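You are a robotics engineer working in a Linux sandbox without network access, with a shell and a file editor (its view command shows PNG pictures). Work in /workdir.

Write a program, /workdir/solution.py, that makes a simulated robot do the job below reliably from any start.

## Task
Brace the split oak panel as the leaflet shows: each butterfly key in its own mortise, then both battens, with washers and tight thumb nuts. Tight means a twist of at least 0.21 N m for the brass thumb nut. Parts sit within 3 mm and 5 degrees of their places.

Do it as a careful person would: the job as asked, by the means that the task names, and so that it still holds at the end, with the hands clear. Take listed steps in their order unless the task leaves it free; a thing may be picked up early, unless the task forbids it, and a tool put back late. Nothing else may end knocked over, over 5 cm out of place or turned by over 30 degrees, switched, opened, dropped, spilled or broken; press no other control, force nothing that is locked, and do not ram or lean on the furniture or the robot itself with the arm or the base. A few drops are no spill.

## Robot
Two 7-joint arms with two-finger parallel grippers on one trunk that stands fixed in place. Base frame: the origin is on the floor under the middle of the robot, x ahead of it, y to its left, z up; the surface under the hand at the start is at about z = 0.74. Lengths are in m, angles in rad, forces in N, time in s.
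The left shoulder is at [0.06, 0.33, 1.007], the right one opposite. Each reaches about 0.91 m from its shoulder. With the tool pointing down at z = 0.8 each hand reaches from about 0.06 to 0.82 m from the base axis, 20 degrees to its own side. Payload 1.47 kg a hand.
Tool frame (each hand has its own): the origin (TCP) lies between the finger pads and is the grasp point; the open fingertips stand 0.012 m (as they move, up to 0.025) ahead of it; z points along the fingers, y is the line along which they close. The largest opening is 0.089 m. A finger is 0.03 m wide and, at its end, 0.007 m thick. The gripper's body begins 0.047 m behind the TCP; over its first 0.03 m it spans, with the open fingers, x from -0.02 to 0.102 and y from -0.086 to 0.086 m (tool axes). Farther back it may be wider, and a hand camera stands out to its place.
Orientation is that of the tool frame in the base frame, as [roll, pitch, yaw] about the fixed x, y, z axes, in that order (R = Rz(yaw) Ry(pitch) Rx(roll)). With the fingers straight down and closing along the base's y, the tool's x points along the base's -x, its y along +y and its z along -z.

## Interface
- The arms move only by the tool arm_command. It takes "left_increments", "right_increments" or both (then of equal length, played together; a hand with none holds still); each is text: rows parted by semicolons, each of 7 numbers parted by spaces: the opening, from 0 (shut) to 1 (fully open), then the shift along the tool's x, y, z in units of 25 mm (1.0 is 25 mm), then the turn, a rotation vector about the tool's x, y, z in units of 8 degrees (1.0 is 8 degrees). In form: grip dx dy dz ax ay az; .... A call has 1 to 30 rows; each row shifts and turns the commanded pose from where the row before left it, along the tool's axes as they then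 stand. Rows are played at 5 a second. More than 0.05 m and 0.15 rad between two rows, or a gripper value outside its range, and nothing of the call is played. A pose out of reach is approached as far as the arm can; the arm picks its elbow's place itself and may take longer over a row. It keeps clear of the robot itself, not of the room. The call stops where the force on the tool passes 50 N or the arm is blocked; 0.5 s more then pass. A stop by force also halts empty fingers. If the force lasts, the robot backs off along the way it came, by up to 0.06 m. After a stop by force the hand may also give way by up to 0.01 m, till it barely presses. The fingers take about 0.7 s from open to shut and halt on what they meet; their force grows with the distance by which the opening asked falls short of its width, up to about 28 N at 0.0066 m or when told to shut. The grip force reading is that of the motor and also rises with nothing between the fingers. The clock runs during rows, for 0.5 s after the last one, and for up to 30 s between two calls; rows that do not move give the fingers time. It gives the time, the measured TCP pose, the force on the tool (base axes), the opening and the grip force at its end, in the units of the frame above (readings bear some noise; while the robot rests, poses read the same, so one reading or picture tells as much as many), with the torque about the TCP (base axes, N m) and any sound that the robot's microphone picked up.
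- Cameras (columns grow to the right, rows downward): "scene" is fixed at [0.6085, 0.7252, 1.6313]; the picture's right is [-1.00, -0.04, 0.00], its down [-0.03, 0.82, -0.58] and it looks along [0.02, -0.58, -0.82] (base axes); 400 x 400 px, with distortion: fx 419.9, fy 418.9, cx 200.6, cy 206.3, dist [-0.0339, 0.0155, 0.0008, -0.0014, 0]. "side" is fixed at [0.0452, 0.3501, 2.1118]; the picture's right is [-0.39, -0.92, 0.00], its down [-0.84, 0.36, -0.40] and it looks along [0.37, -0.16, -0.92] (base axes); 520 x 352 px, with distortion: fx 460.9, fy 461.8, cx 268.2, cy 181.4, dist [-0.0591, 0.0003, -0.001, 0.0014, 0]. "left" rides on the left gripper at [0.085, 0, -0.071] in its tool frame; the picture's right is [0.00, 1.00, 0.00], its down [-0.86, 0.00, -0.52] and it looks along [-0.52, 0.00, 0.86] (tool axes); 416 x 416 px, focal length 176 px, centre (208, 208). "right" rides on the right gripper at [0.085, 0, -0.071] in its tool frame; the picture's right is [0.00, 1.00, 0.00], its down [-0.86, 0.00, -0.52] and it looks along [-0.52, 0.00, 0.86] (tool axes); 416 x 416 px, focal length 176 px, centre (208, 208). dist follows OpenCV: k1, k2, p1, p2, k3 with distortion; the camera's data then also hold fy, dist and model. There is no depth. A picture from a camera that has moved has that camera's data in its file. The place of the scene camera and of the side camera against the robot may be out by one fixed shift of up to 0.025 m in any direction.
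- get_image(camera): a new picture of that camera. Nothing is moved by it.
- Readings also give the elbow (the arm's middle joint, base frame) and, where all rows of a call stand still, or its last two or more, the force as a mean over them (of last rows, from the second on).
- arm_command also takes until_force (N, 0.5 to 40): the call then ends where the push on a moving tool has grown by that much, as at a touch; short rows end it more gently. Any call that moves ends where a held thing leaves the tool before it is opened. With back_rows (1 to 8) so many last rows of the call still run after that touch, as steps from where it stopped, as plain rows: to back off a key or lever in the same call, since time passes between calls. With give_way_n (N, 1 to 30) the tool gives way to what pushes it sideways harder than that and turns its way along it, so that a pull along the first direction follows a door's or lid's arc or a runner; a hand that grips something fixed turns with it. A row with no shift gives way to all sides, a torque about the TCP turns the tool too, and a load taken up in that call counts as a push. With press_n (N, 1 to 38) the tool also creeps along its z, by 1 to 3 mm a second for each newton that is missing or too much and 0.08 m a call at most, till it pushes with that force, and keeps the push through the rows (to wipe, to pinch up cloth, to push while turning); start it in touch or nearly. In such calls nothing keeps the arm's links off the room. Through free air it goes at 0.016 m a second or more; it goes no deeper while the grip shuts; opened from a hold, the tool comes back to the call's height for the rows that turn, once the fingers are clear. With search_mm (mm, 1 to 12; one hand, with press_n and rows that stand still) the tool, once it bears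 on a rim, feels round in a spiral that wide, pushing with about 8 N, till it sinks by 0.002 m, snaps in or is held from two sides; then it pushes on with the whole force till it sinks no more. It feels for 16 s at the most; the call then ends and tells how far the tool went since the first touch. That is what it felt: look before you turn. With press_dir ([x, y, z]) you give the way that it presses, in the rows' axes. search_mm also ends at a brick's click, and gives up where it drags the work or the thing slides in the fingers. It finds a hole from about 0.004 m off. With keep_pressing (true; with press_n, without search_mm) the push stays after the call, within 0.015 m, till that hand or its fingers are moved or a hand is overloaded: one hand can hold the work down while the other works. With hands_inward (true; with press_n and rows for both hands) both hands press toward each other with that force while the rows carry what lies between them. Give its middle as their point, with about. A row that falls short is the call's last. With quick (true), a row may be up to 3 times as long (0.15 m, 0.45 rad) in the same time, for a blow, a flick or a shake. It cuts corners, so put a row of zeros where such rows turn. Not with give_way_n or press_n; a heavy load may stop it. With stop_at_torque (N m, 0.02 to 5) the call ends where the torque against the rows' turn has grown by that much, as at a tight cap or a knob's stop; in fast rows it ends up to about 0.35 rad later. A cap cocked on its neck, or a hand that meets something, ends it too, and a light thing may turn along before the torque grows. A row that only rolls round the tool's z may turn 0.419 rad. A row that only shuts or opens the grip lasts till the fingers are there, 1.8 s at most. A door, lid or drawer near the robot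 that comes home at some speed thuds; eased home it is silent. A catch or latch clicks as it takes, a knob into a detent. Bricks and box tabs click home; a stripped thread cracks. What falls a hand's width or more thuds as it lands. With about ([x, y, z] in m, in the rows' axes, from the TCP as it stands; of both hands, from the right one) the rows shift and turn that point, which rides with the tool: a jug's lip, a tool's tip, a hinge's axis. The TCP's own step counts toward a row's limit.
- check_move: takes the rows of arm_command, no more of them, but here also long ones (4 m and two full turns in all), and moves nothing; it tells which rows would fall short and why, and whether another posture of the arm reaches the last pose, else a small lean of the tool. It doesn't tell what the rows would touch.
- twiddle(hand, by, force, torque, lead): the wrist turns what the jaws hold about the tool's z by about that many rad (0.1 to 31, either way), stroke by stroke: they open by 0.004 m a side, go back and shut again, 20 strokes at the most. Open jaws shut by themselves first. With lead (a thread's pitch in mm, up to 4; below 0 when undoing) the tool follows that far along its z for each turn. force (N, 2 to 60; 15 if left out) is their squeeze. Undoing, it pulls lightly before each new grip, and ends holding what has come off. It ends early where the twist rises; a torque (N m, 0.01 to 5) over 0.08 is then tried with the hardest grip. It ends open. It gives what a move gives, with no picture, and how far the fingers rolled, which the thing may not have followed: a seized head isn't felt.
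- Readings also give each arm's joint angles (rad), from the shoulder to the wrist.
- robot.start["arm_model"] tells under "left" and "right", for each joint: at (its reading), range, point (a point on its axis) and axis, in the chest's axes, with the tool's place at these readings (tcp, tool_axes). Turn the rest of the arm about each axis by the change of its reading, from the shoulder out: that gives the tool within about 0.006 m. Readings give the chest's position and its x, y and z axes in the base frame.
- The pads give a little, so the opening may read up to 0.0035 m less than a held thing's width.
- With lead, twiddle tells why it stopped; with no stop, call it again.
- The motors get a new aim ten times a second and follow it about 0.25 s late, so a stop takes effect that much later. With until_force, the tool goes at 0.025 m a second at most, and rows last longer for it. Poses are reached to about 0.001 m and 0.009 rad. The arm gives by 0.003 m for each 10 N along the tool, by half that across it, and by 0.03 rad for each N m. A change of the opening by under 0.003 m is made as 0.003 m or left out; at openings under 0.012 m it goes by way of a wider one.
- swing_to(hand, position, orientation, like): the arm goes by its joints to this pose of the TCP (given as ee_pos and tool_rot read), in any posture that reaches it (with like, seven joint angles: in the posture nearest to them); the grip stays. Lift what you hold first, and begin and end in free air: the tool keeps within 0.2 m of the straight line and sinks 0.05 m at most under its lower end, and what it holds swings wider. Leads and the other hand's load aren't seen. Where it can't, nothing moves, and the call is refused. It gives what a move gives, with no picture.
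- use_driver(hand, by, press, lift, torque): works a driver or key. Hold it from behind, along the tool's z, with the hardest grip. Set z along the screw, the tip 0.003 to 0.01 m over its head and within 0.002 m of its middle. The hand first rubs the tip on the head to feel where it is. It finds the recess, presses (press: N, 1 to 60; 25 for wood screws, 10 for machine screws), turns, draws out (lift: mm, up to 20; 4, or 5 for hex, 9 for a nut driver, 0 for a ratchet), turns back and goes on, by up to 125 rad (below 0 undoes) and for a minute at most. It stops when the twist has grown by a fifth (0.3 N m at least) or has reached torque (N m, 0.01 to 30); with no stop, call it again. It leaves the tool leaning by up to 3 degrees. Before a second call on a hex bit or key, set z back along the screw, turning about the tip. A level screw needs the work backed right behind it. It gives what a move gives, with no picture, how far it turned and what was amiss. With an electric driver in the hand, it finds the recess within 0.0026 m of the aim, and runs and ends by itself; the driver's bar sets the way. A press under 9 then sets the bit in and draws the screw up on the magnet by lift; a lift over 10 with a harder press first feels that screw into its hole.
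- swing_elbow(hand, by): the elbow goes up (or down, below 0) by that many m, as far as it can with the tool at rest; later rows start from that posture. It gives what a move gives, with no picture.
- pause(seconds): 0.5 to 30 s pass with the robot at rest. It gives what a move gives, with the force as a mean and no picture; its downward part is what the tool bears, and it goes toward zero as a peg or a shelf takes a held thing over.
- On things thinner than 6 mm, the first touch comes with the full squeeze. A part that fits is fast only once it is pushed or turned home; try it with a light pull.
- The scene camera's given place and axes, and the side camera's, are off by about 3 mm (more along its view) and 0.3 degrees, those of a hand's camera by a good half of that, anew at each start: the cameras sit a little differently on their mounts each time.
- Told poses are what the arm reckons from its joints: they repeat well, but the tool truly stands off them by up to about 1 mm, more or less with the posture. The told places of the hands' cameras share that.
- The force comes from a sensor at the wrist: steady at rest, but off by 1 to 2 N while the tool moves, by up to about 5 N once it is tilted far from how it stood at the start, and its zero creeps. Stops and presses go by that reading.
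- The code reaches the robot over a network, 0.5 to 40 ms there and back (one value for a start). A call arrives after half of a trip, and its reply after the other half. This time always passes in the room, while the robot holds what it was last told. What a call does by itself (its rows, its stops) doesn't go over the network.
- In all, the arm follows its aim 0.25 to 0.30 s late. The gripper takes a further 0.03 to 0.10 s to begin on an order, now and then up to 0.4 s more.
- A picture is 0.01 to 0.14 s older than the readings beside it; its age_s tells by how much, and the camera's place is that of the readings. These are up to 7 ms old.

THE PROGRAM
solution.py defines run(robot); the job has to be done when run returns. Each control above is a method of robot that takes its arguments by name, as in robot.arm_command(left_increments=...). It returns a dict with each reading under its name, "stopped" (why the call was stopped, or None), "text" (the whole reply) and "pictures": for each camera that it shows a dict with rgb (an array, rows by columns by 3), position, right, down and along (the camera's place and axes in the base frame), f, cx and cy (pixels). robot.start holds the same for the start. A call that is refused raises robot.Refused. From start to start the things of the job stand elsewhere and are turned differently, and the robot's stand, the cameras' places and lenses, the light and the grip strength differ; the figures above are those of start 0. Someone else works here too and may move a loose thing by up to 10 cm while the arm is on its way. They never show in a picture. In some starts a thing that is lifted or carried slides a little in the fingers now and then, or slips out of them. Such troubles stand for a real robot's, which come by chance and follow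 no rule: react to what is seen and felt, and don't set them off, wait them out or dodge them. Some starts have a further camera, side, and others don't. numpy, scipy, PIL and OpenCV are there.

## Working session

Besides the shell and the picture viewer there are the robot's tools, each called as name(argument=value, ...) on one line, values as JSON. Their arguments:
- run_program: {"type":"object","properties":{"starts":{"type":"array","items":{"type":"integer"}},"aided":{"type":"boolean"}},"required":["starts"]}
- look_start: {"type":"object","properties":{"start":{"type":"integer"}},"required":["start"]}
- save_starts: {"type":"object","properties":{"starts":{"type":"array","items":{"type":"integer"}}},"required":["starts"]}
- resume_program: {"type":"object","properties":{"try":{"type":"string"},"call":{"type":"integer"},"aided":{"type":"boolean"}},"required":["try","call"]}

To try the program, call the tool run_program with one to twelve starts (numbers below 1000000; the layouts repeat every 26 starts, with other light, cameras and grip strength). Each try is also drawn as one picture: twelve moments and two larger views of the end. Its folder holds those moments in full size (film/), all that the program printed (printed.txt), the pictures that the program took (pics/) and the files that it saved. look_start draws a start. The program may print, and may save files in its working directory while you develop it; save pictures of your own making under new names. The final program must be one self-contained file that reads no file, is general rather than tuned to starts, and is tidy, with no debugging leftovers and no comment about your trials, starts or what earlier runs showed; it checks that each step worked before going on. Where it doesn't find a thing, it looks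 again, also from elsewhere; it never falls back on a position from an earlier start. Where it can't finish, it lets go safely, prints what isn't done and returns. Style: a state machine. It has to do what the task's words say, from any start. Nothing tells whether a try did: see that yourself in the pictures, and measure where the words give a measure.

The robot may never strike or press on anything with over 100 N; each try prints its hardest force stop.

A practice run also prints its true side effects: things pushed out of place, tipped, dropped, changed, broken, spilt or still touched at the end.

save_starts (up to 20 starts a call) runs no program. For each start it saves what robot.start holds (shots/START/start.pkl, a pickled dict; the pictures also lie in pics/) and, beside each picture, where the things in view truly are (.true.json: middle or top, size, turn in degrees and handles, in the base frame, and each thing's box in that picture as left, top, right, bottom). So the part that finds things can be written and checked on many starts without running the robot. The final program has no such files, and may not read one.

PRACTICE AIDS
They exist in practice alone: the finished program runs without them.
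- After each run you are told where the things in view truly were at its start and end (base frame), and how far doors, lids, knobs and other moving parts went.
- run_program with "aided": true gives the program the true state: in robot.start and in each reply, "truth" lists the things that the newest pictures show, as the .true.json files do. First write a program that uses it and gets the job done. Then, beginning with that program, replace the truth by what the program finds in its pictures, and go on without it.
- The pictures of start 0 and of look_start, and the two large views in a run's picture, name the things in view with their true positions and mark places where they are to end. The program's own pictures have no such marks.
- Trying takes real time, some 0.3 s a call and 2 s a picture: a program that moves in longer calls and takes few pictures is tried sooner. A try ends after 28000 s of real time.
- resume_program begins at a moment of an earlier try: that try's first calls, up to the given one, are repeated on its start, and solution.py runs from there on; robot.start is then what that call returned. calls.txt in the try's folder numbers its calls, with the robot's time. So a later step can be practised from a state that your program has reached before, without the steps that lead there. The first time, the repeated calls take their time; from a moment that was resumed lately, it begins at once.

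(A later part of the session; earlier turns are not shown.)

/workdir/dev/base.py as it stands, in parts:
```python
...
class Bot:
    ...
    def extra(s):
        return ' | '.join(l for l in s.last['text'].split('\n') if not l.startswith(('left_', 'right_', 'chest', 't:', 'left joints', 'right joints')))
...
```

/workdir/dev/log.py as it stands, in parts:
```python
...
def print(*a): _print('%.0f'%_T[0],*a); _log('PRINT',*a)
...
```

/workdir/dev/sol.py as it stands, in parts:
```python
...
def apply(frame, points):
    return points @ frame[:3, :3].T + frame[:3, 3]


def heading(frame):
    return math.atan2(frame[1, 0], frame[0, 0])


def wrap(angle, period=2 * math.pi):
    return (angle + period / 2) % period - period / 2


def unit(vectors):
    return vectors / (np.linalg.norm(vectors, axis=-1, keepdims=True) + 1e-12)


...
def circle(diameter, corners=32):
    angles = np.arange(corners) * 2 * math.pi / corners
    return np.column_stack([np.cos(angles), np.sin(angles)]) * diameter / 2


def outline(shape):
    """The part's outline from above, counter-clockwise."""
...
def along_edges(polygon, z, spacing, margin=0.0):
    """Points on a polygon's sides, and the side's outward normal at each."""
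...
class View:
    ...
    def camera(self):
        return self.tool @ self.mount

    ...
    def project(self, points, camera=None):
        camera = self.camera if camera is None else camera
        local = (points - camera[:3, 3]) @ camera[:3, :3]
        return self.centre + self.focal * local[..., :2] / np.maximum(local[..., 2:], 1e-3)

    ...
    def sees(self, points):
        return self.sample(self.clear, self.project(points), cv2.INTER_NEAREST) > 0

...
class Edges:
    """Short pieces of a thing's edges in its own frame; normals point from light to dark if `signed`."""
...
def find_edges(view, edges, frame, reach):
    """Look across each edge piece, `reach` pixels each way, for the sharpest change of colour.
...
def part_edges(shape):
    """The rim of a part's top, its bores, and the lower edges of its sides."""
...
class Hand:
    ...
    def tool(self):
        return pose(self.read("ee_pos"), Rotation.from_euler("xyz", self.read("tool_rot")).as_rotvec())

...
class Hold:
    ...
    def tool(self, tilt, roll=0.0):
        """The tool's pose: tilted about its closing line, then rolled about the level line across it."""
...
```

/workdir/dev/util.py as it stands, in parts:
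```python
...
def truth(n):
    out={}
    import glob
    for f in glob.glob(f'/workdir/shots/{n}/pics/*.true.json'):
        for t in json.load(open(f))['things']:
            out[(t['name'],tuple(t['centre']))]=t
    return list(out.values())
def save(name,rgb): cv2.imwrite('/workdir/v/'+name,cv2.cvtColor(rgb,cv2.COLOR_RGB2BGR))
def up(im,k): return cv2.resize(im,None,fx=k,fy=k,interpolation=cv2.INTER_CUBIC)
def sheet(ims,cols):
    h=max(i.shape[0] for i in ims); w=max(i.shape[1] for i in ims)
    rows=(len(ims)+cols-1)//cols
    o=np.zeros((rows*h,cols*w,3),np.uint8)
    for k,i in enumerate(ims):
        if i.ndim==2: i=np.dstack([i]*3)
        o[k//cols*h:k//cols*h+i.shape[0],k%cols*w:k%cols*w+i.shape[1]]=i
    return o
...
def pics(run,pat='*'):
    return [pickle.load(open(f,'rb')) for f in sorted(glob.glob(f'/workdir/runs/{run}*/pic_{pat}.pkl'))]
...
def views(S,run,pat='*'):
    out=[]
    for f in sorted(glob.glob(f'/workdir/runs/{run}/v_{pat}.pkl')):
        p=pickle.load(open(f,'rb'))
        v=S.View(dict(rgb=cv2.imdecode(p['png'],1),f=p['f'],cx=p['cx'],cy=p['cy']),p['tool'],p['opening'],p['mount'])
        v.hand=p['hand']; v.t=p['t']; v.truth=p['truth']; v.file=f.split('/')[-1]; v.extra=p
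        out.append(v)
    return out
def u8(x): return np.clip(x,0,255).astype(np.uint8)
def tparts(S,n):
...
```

View /workdir/runs/012_start1/film.png

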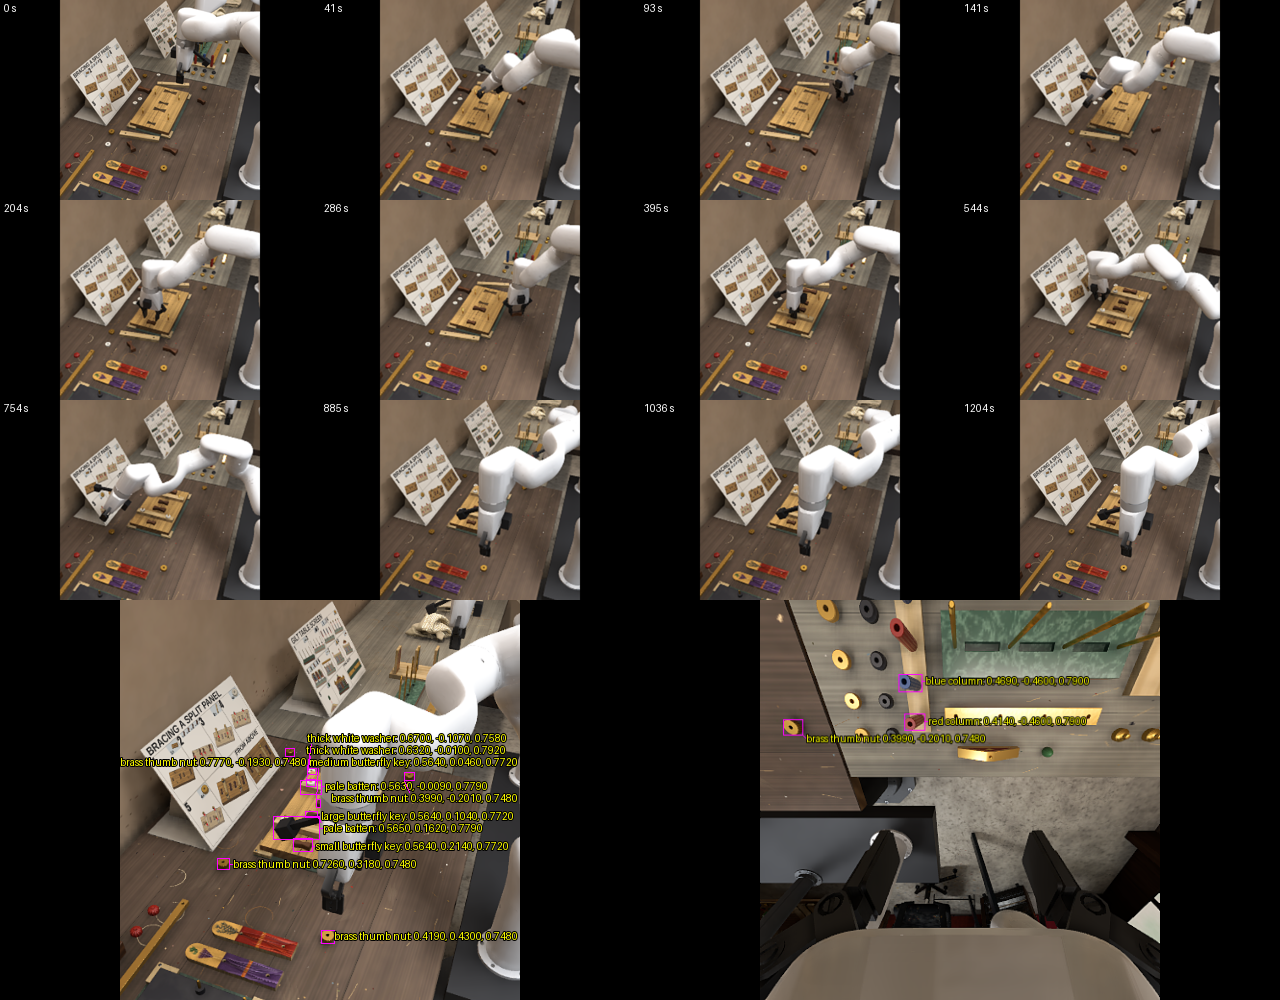

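```bash
cd /workdir && cut -c1-220 runs/012_start1/log.txt | grep -v "  look" | sed -n 231,300p; cat runs/012_start1/printed.txt | head -50
```

```text
 503.9 #336     l arm_com {'until_force': 4.0} pos [632.4 161.4 814.8] w 24.1 F [ 0.1 -0.2  0.3] Tz 0.020 j7 -1.54 STOP stopped in row 9 (left hand): the force on the tool changed by as much 
 505.2 #337     l arm_com {'press_n': 10.0} pos [632.6 161.2 814.7] w 24.1 F [-5.1  0.2 10.4] Tz 0.010 j7 -1.54  
 506.6 #338     l arm_com {} pos [632.5 161.3 814.6] w 33.9 F [ 0.4 -0.1 -0.2] Tz 0.010 j7 -1.54  
 508.0 #340 CHECK left washer on the far stud of the second batten
 511.2 #343   fit check [ 0.7 -0.7 -0.6 10.8  5.3 -0.1] match 0.83 seen 0.66
 511.2 #343 CHOOSE left 
 511.2 #343 PICK left 
 513.5 #345   sight washer ('0.97', array([ 0., -1.]))
 516.9 #347   sight washer ('0.96', array([-1., -1.]))
 518.6 #349   settled [0.1 0.1 0.1] [-5.1 -2.  -7. ] goal [719.1  72.3 775.5]
 519.7 #350     l arm_com {'until_force': 4.0} pos [719.1  71.8 767.6] w 41.5 F [ 0.3  0.  -0.2] Tz 0.000 j7 -1.30  
 520.9 #351     l arm_com {} pos [719.1  71.8 767.7] w 24.1 F [ 0.4 -0.2 -0.2] Tz 0.000 j7 -1.30  
 522.0 #352     l arm_com {'until_force': 12.0} pos [719.1  71.6 780.2] w 24.1 F [ 0.2 -0.4 -0.2] Tz 0.000 j7 -1.29  
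 522.0 #352   grip washer [719.6  70.6] left tilt 0.07 roll 0.0 w 24 cost 0.28 washer on the far stud of the first batten
 522.0 #352 FIT left washer on the far stud of the first batten
 525.5 #356   fit measure_hold [-0.3  0.1 -0.1 -6.5 -2.1 -0. ] match 0.75 seen 0.56
 525.5 #356   fit measure_panel [-0.2 -0.3  0.4 -0.5 -0.1  0.9] match 0.99 seen 0.63
 529.2 #361   settled [-0.2  0.1  0.5] [-6.   6.8 -3.9] goal [631.4  -9.6 839.1]
 531.0 #362     l arm_com {'until_force': 4.0} pos [631.4  -9.  826.8] w 24.1 F [ 0.2  0.3 -0.2] Tz 0.010 j7 -0.47 STOP stopped in row 6 (left hand): the force on the tool changed by as much 
 532.3 #363     l arm_com {'press_n': 10.0} pos [631.2  -9.3 815.8] w 24.1 F [-3.6  1.7  8.1] Tz 0.010 j7 -0.47  
 533.7 #364     l arm_com {} pos [631.1  -9.3 815.7] w 33.9 F [ 0.3 -0.3 -0.1] Tz 0.010 j7 -0.47  
 535.2 #366 CHECK left washer on the far stud of the first batten
 537.4 #369   fit check [-0.3  0.3 -1.  42.8 24.2  0.1] match 0.86 seen 0.66
 537.4 #369 CHOOSE left 
 537.4 #369 PICK left 
 539.3 #371   sight washer ('0.97', array([ 0., -0.]))
 542.4 #373   sight washer ('0.96', array([-1., -1.]))
 543.4 #374   settled [ 0.1 -0.3 -0.6] [-1.   3.   3.2] goal [709.6  31.2 776.4]
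 544.3 #375     l arm_com {'until_force': 4.0} pos [709.7  30.5 767.2] w 34.8 F [ 0.1 -0.5 -0.2] Tz 0.010 j7 -1.54  
 545.5 #376     l arm_com {} pos [709.7  30.6 768.3] w 24.1 F [ 0.3 -0.4  0. ] Tz 0.000 j7 -1.54  
 546.6 #377     l arm_com {'until_force': 12.0} pos [709.4  30.7 780.4] w 24.1 F [ 0.3 -0.2 -0.3] Tz 0.010 j7 -1.53  
 546.6 #377   grip washer [709.6  27.6] left tilt 0.14 roll 0.0 w 24 cost 0.69 washer on the near stud of the second batten
 546.6 #377 FIT left washer on the near stud of the second batten
 551.0 #381   fit measure_hold [ 0.3  0.4 -0.2 -3.8  1.1 -0. ] match 0.69 seen 0.57
 551.0 #381   fit measure_panel [ 0.3  0.1 -0.1 -0.  -0.1  0.1] match 0.99 seen 0.35
 551.8 #382   settled [ 0.1 -0.2 -0.2] [ 2.1 -4.2  2.8] goal [493.4 161.7 839.7]
 554.3 #383     l arm_com {'until_force': 4.0} pos [493.3 161.8 816.5] w 24.1 F [0.3 0.  0.3] Tz 0.010 j7 -0.69 STOP stopped in row 9 (left hand): the force on the tool changed by as much 
 555.6 #384     l arm_com {'press_n': 10.0} pos [493.8 161.6 816.5] w 24.1 F [-2.1  0.5  9.8] Tz 0.000 j7 -0.69  
 557.0 #385     l arm_com {} pos [493.6 161.4 816.5] w 33.6 F [ 0.2 -0.3 -0.1] Tz 0.010 j7 -0.69  
 557.8 #386 CHECK left washer on the near stud of the second batten
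 559.5 #389   fit check [ 0.2 -0.9 -1.1 18.3 39.8  0.2] match 0.72 seen 0.65
 559.5 #389 CHOOSE left 
 559.5 #389 PICK left 
 562.5 #391   sight washer ('0.50', array([2., 4.]))
 562.5 #391 PRINT pick: there is no room to grip the washer
 562.5 #391 RECOVER left 
 563.3 #392     l arm_com {} pos [639.1 -90.5 825.6] w 88.4 F [ 0.4 -0.2 -0.1] Tz 0.010 j7 -0.79  
 564.2 #393 SURVEY left 
 588.6 #412   loose [('thumb n', 0.726, 0.318, 0.91), ('thumb n', 0.398, -0.202, 0.89), ('thumb n', 0.776, -0.192, 0.88), ('thumb n', 0.418, 0.43, 0.87)]
 588.6 #412 CHOOSE right 
 588.6 #412 PRINT choose: no part for the next step is to be seen within reach
 588.6 #412 RECOVER right 
 591.8 #413     r arm_com {} pos [ 296.  -201.6  929.4] w 88.7 F [ 0.8  0.3 -0.6] Tz 0.000 j7 -0.94  
 592.5 #414 SURVEY right 
 618.9 #433   loose [('thumb n', 0.726, 0.318, 0.88), ('thumb n', 0.776, -0.192, 0.87), ('thumb n', 0.4, -0.2, 0.87), ('thumb n', 0.418, 0.43, 0.75)]
 618.9 #433 CHOOSE left 
 618.9 #433 PRINT choose: no part for the next step is to be seen within reach
 618.9 #433 RECOVER left 
 622.3 #434     l arm_com {} pos [288.2 159.3 915.7] w 88.4 F [ 0.4 -0.2 -0.2] Tz 0.010 j7 -0.84  
 623.0 #435 SURVEY left 
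 649.8 #454   loose [('thumb n', 0.726, 0.318, 0.9), ('thumb n', 0.776, -0.192, 0.89), ('thumb n', 0.398, -0.202, 0.88), ('thumb n', 0.418, 0.43, 0.87)]
 649.8 #454 CHOOSE right 
 649.8 #454 PRINT choose: no part for the next step is to be seen within reach
 649.8 #454 RECOVER right 
 653.3 #455     r arm_com {} pos [ 306.7 -218.   917.8] w 88.7 F [ 1.   0.4 -0.1] Tz 0.010 j7 -0.94  
 654.2 #456 SURVEY right 
 680.5 #475   loose [('thumb n', 0.726, 0.318, 0.9), ('thumb n', 0.776, -0.192, 0.88), ('thumb n', 0.398, -0.2, 0.88), ('thumb n', 0.418, 0.43, 0.86)]
 680.5 #475 CHOOSE left 
 680.5 #475 PRINT choose: no part for the next step is to be seen within reach
 680.5 #475 RECOVER left 
112 fit: the small key stops 8 mm short
134 fit: the left hand did not get where it was sent (stopped in row 6 (left hand): the held thing left the tool; the commanded pose is now the measured one)
256 fit: the medium key has shifted in the fingers
280 fit: the medium key has shifted in the fingers
454 fit: the right hand did not get where it was sent (stopped in row 11 (right hand): the held thing left the tool; the commanded pose is now the measured one)
562 pick: there is no room to grip the washer
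589 choose: no part for the next step is to be seen within reach
619 choose: no part for the next step is to be seen within reach
650 choose: no part for the next step is to be seen within reach
680 choose: no part for the next step is to be seen within reach
711 choose: no part for the next step is to be seen within reach
743 choose: no part for the next step is to be seen within reach
784 pick: there is no room to grip the washer
810 choose: no part for the next step is to be seen within reach
847 pick: there is no room to grip the washer
873 choose: no part for the next step is to be seen within reach
905 choose: no part for the next step is to be seen within reach
946 pick: there is no room to grip the washer
972 choose: no part for the next step is to be seen within reach
1004 choose: no part for the next step is to be seen within reach
1036 choose: no part for the next step is to be seen within reach
1066 choose: no part for the next step is to be seen within reach
1097 choose: no part for the next step is to be seen within reach
1129 choose: no part for the next step is to be seen within reach
1161 choose: no part for the next step is to be seen within reach
1199 pick: there is no room to grip the washer
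1199 not done: the washer on the near stud of the first batten
1199 not done: the thumb nut on the far stud of the first batten
1199 not done: the thumb nut on the near stud of the first batten
1199 not done: the thumb nut on the far stud of the second batten
1199 not done: the thumb nut on the near stud of the second batten
```

```bash
cd /workdir && cat > dev/t_hold.py <<'E'
import sys; sys.path.insert(0,'dev')
import sol as S, numpy as np, cv2
from util import *
run=sys.argv[1]; nums=[int(a) for a in sys.argv[2:]]
ims=[]
shapes={s.name:s for s in (*S.KEYS,S.BATTEN,S.WASHER,S.NUT)}
for n in nums:
    v=views(S,run,'%03d_*'%n)[0]
    name,fr=v.extra['held']
    k=4; x0,x1,y0,y1=148,268,150,290
    im=up(u8(255*(v.rgb[y0:y1,x0:x1]/255)**0.6),k).copy()
    E=S.part_edges(shapes[name])
    px=v.project(S.apply(v.tool@fr,E.points))
    for p in px: cv2.circle(im,(int((p[0]-x0+.5)*k),int((p[1]-y0+.5)*k)),1,(0,255,0),-1)
    cv2.putText(im,v.file,(3,15),0,.5,(255,255,255))
    ims.append(im)
save('hold.png',sheet(ims,3))
E
python3 dev/t_hold.py 012_start1 19 20 34 35 46 47
```

```text
(no output)
```

View /workdir/v/hold.png

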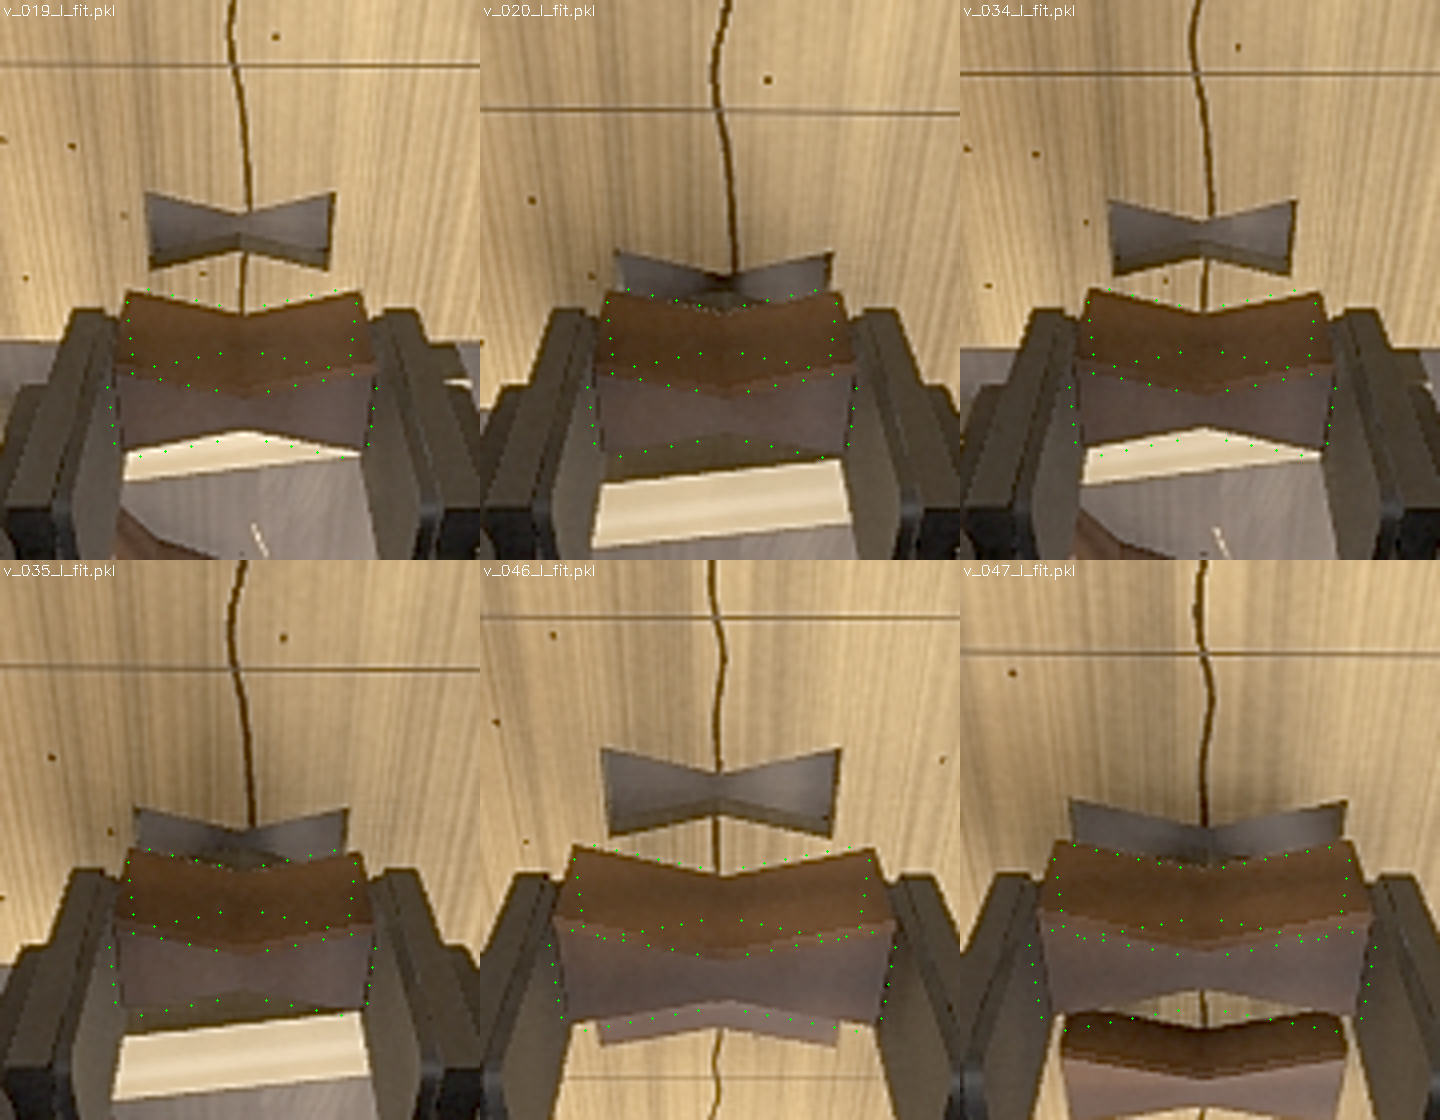

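```bash
cd /workdir && cat > dev/t_hold2.py <<'E'
import sys; sys.path.insert(0,'dev')
import sol as S, numpy as np, cv2
from util import *
np.set_printoptions(precision=1,suppress=True,linewidth=200)
run=sys.argv[1]
vs=views(S,run,'*_fit')
print(vs[0].truth[0] if vs[0].truth else None)
for v in vs:
    name,fr=v.extra['held']
    W=v.tool@fr
    best=min([(np.linalg.norm(f[:3,3]-W[:3,3]),i,s,f) for i,(s,f) in enumerate(tparts(S,v.truth))])
    d=np.linalg.inv(W)@best[3]
    print(v.file,name,d[:3,3]*1000,'%.1f'%np.degrees(S.wrap(S.heading(d),np.pi)))
ims=[]
for n in (40,62):
    v=views(S,run,'%03d_*'%n)[0]
    ims.append(up(u8(255*(v.rgb[200:290,128:288]/255)**0.5),8))
save('hold.png',sheet(ims,1))
E
python3 dev/t_hold2.py 012_start1
```

```text
{'name': 'small butterfly key', 'centre': [0.563, 0.213, 0.815], 'size': [0.021, 0.042, 0.022], 'yaw': 90.0, 'tilt': 0, 'foot_top_z': [0.804, 0.827]}
v_019_l_fit.pkl small key [ 0.   0.2 -0.6] 0.0
v_020_l_fit.pkl small key [ 0.2 -0.6 -0.3] 0.5
v_034_l_fit.pkl small key [-0.1  0.3  0.3] -1.0
v_035_l_fit.pkl small key [ 0.3 -0.5 -0.4] -1.1
v_040_l_fit.pkl large key [-0.3  1.  -0.1] 0.2
v_041_l_fit.pkl large key [ 0.1  1.2 -0.1] 0.6
v_046_l_fit.pkl medium key [-0.1  0.5  0.4] -0.1
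v_047_l_fit.pkl medium key [ 0.5  0.5 -2.1] -0.2
v_050_l_fit.pkl medium key [0.4 0.6 0.2] -0.2
v_051_l_fit.pkl medium key [0.2 0.3 0.1] -0.2
v_054_l_fit.pkl medium key [0.5 0.1 0.8] -0.4
v_055_l_fit.pkl medium key [-0.   0.1  0.6] 0.1
v_062_l_fit.pkl extra large key [-0.3  0.3  0.4] 0.0
v_063_l_fit.pkl extra large key [-0.2  0.5 -0.3] 0.0
v_068_l_fit.pkl batten [-0.2  0.5 -0.4] -0.2
v_069_l_fit.pkl batten [-0.9 -0.1 -0.7] 0.2
v_074_r_fit.pkl batten [1.6 0.6 0.5] -0.3
v_075_r_fit.pkl batten [ 1.7 -0.  -0.1] 0.3
v_091_l_fit.pkl washer [ 0.6 -0.3  0.7] 87.5
v_092_l_fit.pkl washer [ 0.3 -0.3  0.1] 87.4
v_097_l_fit.pkl washer [0.3 0.1 0.2] 17.1
v_098_l_fit.pkl washer [ 0.2 -0.2 -0.4] 17.1
v_103_l_fit.pkl washer [-0.3 -0.1  0.2] 85.9
v_104_l_fit.pkl washer [ 0.7  0.4 -0.3] 86.0
```

View /workdir/v/hold.png

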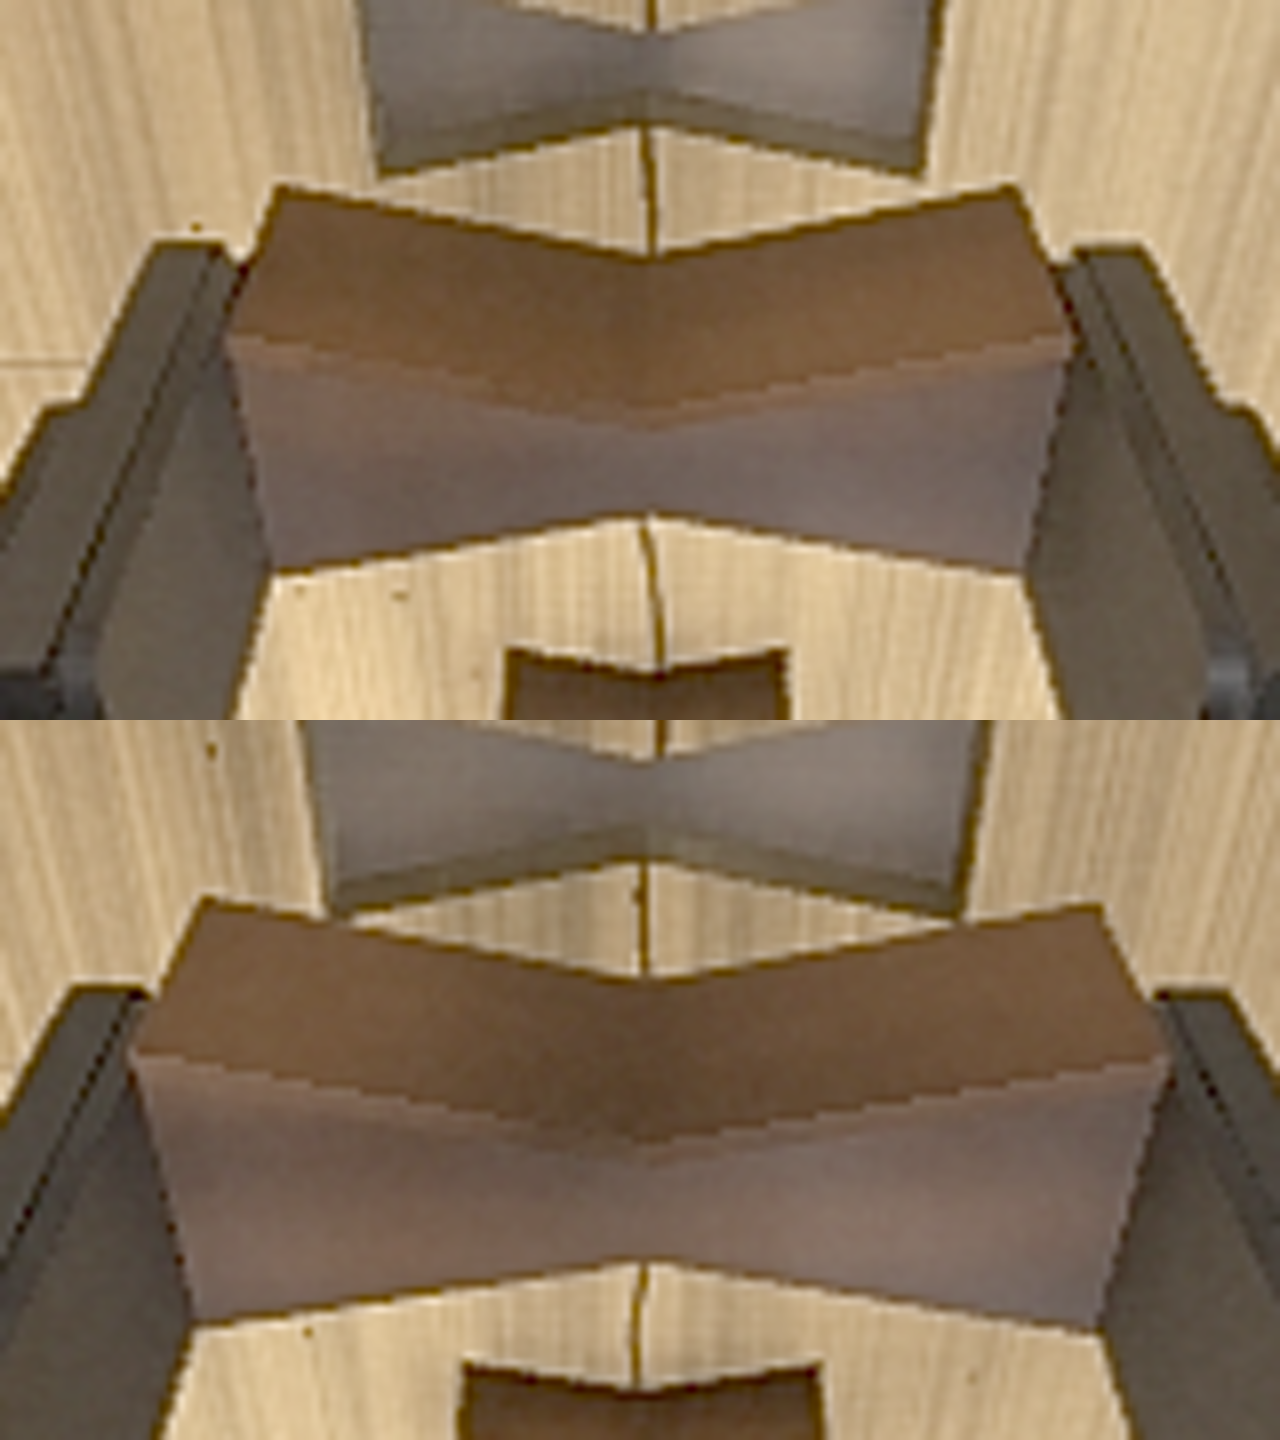

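```bash
cd /workdir && cat > dev/t_chamfer.py <<'E'
import sys; sys.path.insert(0,'dev')
import sol as S, numpy as np, cv2
from util import *
import matplotlib; 
E
python3 -c "import matplotlib; print(matplotlib.__version__)"; cat > dev/t_chamfer.py <<'E'
import sys; sys.path.insert(0,'dev')
import sol as S, numpy as np, cv2
from util import *
np.set_printoptions(precision=2,suppress=True,linewidth=200)
shapes={s.name:s for s in (*S.KEYS,S.BATTEN,S.WASHER,S.NUT)}
# profile across the key in hand, with the model's edges marked
for n in (19,34,40,46,50,54,62):
    v=views(S,'012_start1','%03d_*'%n)[0]
    name,fr=v.extra['held']; sh=shapes[name]; W=v.tool@fr
    T=min([(np.linalg.norm(f[:3,3]-W[:3,3]),i,f) for i,(s,f) in enumerate(tparts(S,v.truth))])[2]
    W=W.copy(); W[:3,3]=T[:3,3]
    out=[]
    for z in (0,sh.height):
        pts,nr=S.along_edges(S.outline(sh),z,0.004,0.004)
        E=S.Edges(pts,nr,0.003)
        px,ac,sharp=S.find_edges(v,E,W,4)
        off=np.sum((px-v.project(S.apply(W,pts)))*ac,1)
        face=np.sum(S.unit(v.camera[:3,3]-S.apply(W,pts))*(nr@W[:3,:3].T),1)
        for lab,m in (('near',face>0.3),('far',face<-0.4)):
            m=m&(sharp>0.2)&(np.abs(nr[:,0])<.5)
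            if z==0 and lab=='far': continue
            out.append('%s z%.0f %5.2f (%.1f)'%(lab,z*1000,np.median(off[m]),np.median(sharp[m])) if m.any() else '-')
    print(n,name,out)
E
python3 dev/t_chamfer.py
```

```text
19 small key ['near z0 -1.67 (13.3)', 'near z22 -1.61 (2.2)', 'far z22 -0.71 (17.6)']
34 small key ['near z0 -0.20 (13.3)', 'near z22  0.62 (2.3)', 'far z22 -2.48 (17.6)']
40 large key ['near z0 -1.60 (13.2)', 'near z22  1.65 (2.3)', 'far z22 -1.24 (12.8)']
46 medium key ['near z0 -0.11 (12.0)', 'near z22  3.04 (2.2)', 'far z22  4.05 (8.5)']
50 medium key ['near z0 -0.77 (10.8)', 'near z22  2.03 (2.5)', 'far z22 -1.75 (3.7)']
54 medium key ['near z0 -1.10 (11.6)', 'near z22  1.91 (2.4)', 'far z22  4.25 (8.0)']
62 extra large key ['near z0 -0.19 (10.6)', 'near z22  3.03 (3.0)', 'far z22 -2.51 (10.1)']Traceback (most recent call last):
  File "<string>", line 1, in <module>
    import matplotlib; print(matplotlib.__version__)
    ^^^^^^^^^^^^^^^^^
ModuleNotFoundError: No module named 'matplotlib'
```

```bash
cd /workdir && ls runs/00[3-8]*/ | head -80; cat > dev/t_z.py <<'E'
import sys; sys.path.insert(0,'dev')
import sol as S, numpy as np, cv2
from util import *
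ims=[]
for n in (68,91,98):
    v=views(S,'012_start1','%03d_*'%n)[0]
    ims.append(up(u8(v.rgb[205:285,168:248]),6))
for run in ('010_start9','010_start12','011_start18'):
  for v in views(S,run):
    if not v.truth: continue
    for sh,f in tparts(S,v.truth):
        c=f[:3,3]+[0,0,.008]
        if sh is S.NUT and np.linalg.norm(c-v.camera[:3,3])<0.2 and v.sees(c[None])[0] and len(ims)<9:
            x,y=v.project(c).astype(int)
            if 30<x<380 and 30<y<300: ims.append(up(u8(v.rgb[y-24:y+24,x-24:x+24]),10))
save('hold.png',sheet(ims,3))
E
python3 dev/t_z.py; head -20 runs/012_start1/calls.txt | cut -c1-150
```

```text
runs/003_start0/:
calls.txt
film
film.png
pic_000_left_leaf.pkl
pic_001_left_leaf.pkl
pic_002_left_leaf.pkl
pic_003_left_panel.pkl
pic_004_left_panel.pkl
pic_005_left_panel.pkl
pic_006_left_panel.pkl
pic_007_left_panel.pkl
pic_008_left_panel.pkl
pic_009_left_shut.pkl
pic_010_left_parts.pkl
pic_011_left_parts.pkl
pics
printed.txt
solution.py

runs/004_start0/:
calls.txt
film
film.png
pic_000_left_cal.pkl
pic_001_left_cal.pkl
pic_002_left_cal.pkl
pic_003_left_cal.pkl
pic_004_left_cal.pkl
pic_005_left_cal.pkl
pic_006_left_cal.pkl
pic_007_left_cal.pkl
pic_008_left_cal.pkl
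pic_009_left_cal.pkl
pic_010_left_cal.pkl
pic_011_right_cal.pkl
pic_012_right_cal.pkl
pic_013_right_cal.pkl
pic_014_right_cal.pkl
pic_015_right_cal.pkl
pic_016_right_cal.pkl
pic_017_right_cal.pkl
pic_018_right_cal.pkl
pic_019_right_cal.pkl
pic_020_right_cal.pkl
pic_021_right_cal.pkl
pic_022_right_hand.pkl
pic_023_right_hand.pkl
pic_024_left_hand.pkl
pic_025_right_hand.pkl
pic_026_right_hand.pkl
pic_027_scene_hand.pkl
pic_028_side_hand.pkl
pics
printed.txt
solution.py

runs/005_start0/:
calls.txt
film
film.png
pic_000_left_keyfar.pkl
pic_001_left_keynear.pkl
pic_002_left_keyat.pkl
pic_003_left_keyshut.pkl
pic_004_left_keyheld.pkl
pic_005_left_keyover.pkl
pic_006_left_keytouch.pkl
pic_007_left_keyin.pkl
pic_008_left_keydone.pkl
pic_009_left_batfar.pkl
pic_010_left_batnear.pkl
pic_011_left_batat.pkl
pic_012_left_batshut.pkl
pic_013_left_batheld.pkl
pic_014_left_batover.pkl
pic_015_left_battouch.pkl
pic_016_left_batin.pkl
pic_017_left_batdone.pkl
pic_018_left_wasfar.pkl
1 6.8 s arm_command
2 13.4 s arm_command
3 14.3 s arm_command
4 14.3 s get_image
5 17.3 s arm_command
6 17.3 s get_image
7 20.5 s arm_command
8 20.5 s get_image
9 23.7 s arm_command
10 23.7 s get_image
11 28.2 s arm_command
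12 32.1 s arm_command
13 32.1 s get_image
14 35.2 s arm_command
15 35.2 s get_image
16 38.2 s arm_command
17 38.2 s get_image
18 41.4 s arm_command
19 41.4 s get_image
20 43.5 s arm_command
```

View /workdir/v/hold.png

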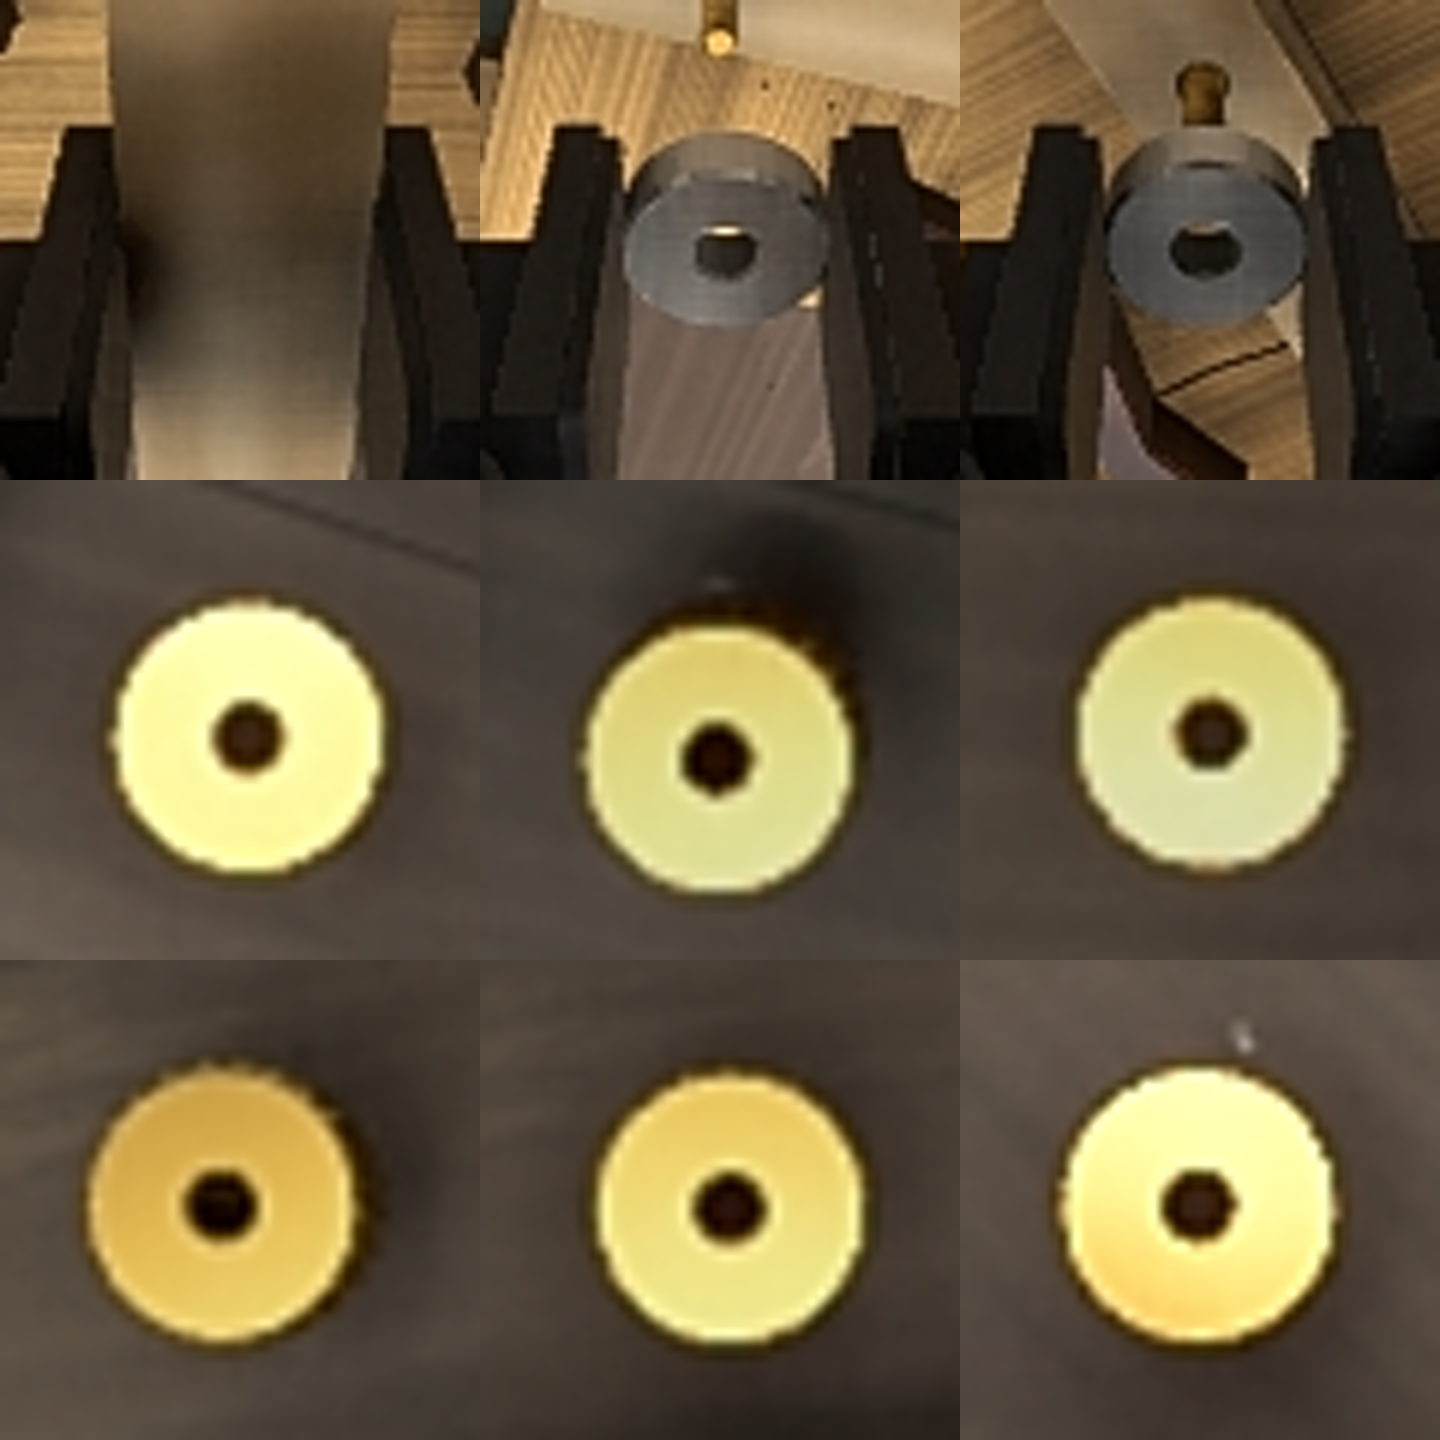

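```bash
cd /workdir && ls runs/00[5-8]*/ | grep -i nut | head -30; cat > dev/t_z.py <<'E'
import sys; sys.path.insert(0,'dev')
import sol as S, numpy as np, cv2
from util import *
ims=[]
for p in pics('005','*nut*')[2:8]:
    ims.append(up(u8(255*(p['rgb'][200:290,163:253]/255)**.7),5))
save('hold.png',sheet(ims,3))
E
python3 dev/t_z.py
```

```text
pic_027_left_nutfar.pkl
pic_028_left_nutnear.pkl
pic_029_left_nutat.pkl
pic_030_left_nutshut.pkl
pic_031_left_nutheld.pkl
pic_032_left_nutover.pkl
pic_033_left_nuttouch.pkl
```

View /workdir/v/hold.png

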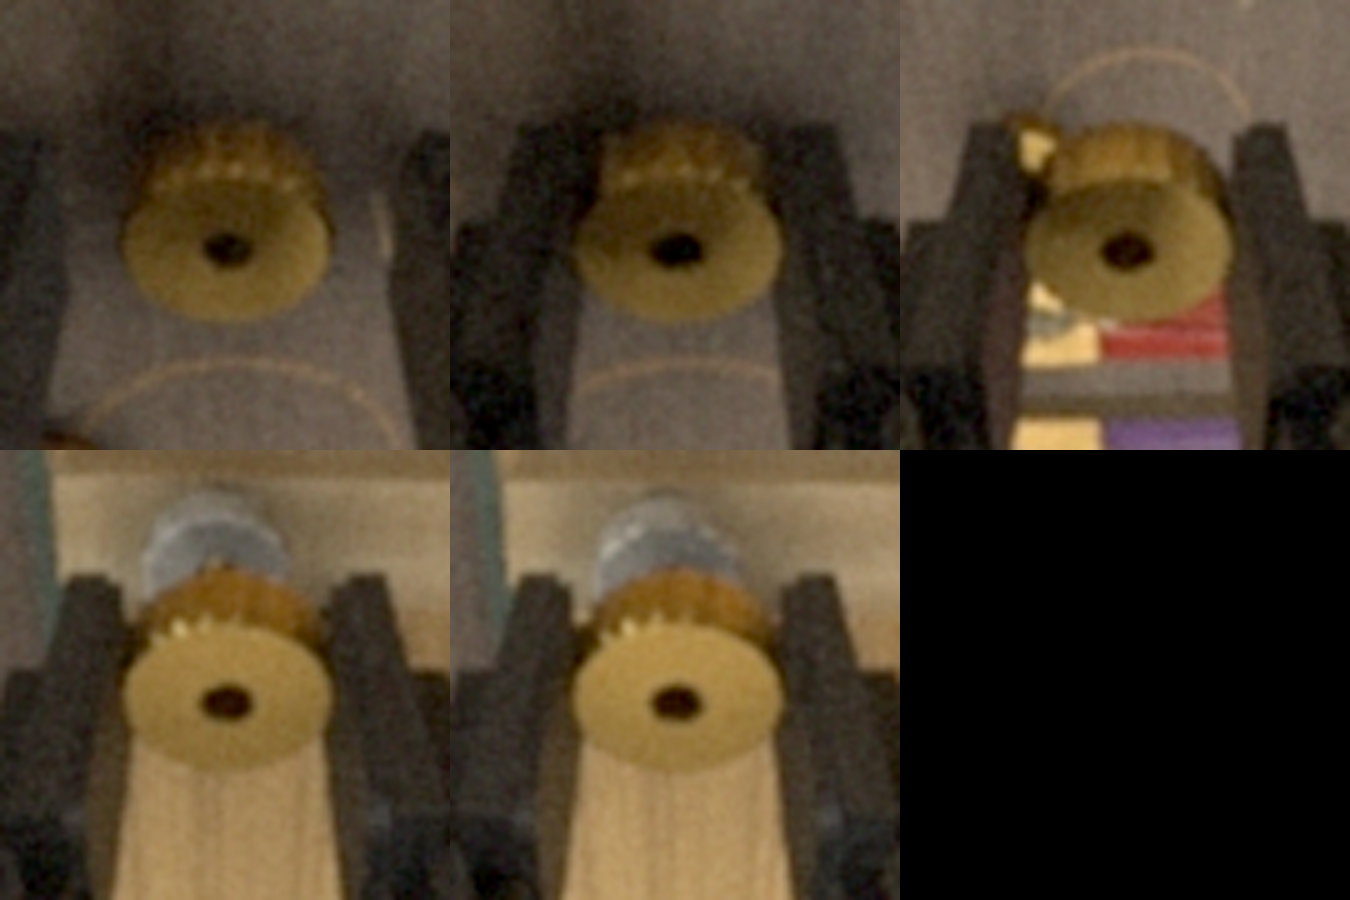

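```bash
cd /workdir && cat > dev/t_z.py <<'E'
import sys; sys.path.insert(0,'dev')
import sol as S, numpy as np, cv2
from util import *
import glob,os
c=[]
for d in sorted(glob.glob('runs/01[012]*')):
  for v in views(S,os.path.basename(d)):
    if not v.truth: continue
    for sh,f in tparts(S,v.truth):
        p=f[:3,3]+[0,0,.008]
        if sh is S.NUT and v.sees(p[None])[0]:
            r=p-v.camera[:3,3]; dist=np.linalg.norm(r); el=np.degrees(np.arcsin(-r[2]/dist))
            x,y=v.project(p).astype(int)
            if 30<x<385 and 30<y<320 and el<45: c.append((dist/np.cos(np.radians(el))**2*(r@v.camera[:3,2])/dist,el,x,y,v,f))
c.sort(key=lambda a:a[0]); ims=[]
for _,el,x,y,v,f in c[:8]:
    im=up(u8(255*(v.rgb[y-22:y+22,x-22:x+22]/255)**.7),8).copy()
    for p in v.project(S.apply(f,S.part_edges(S.NUT).points)): cv2.circle(im,(int((p[0]-x+22.5)*8),int((p[1]-y+22.5)*8)),1,(0,255,0),-1)
    cv2.putText(im,'%.0f'%el,(3,15),0,.5,(255,255,255)); ims.append(im)
save('hold.png',sheet(ims,4))
E
python3 dev/t_z.py
```

```text
(no output)
```

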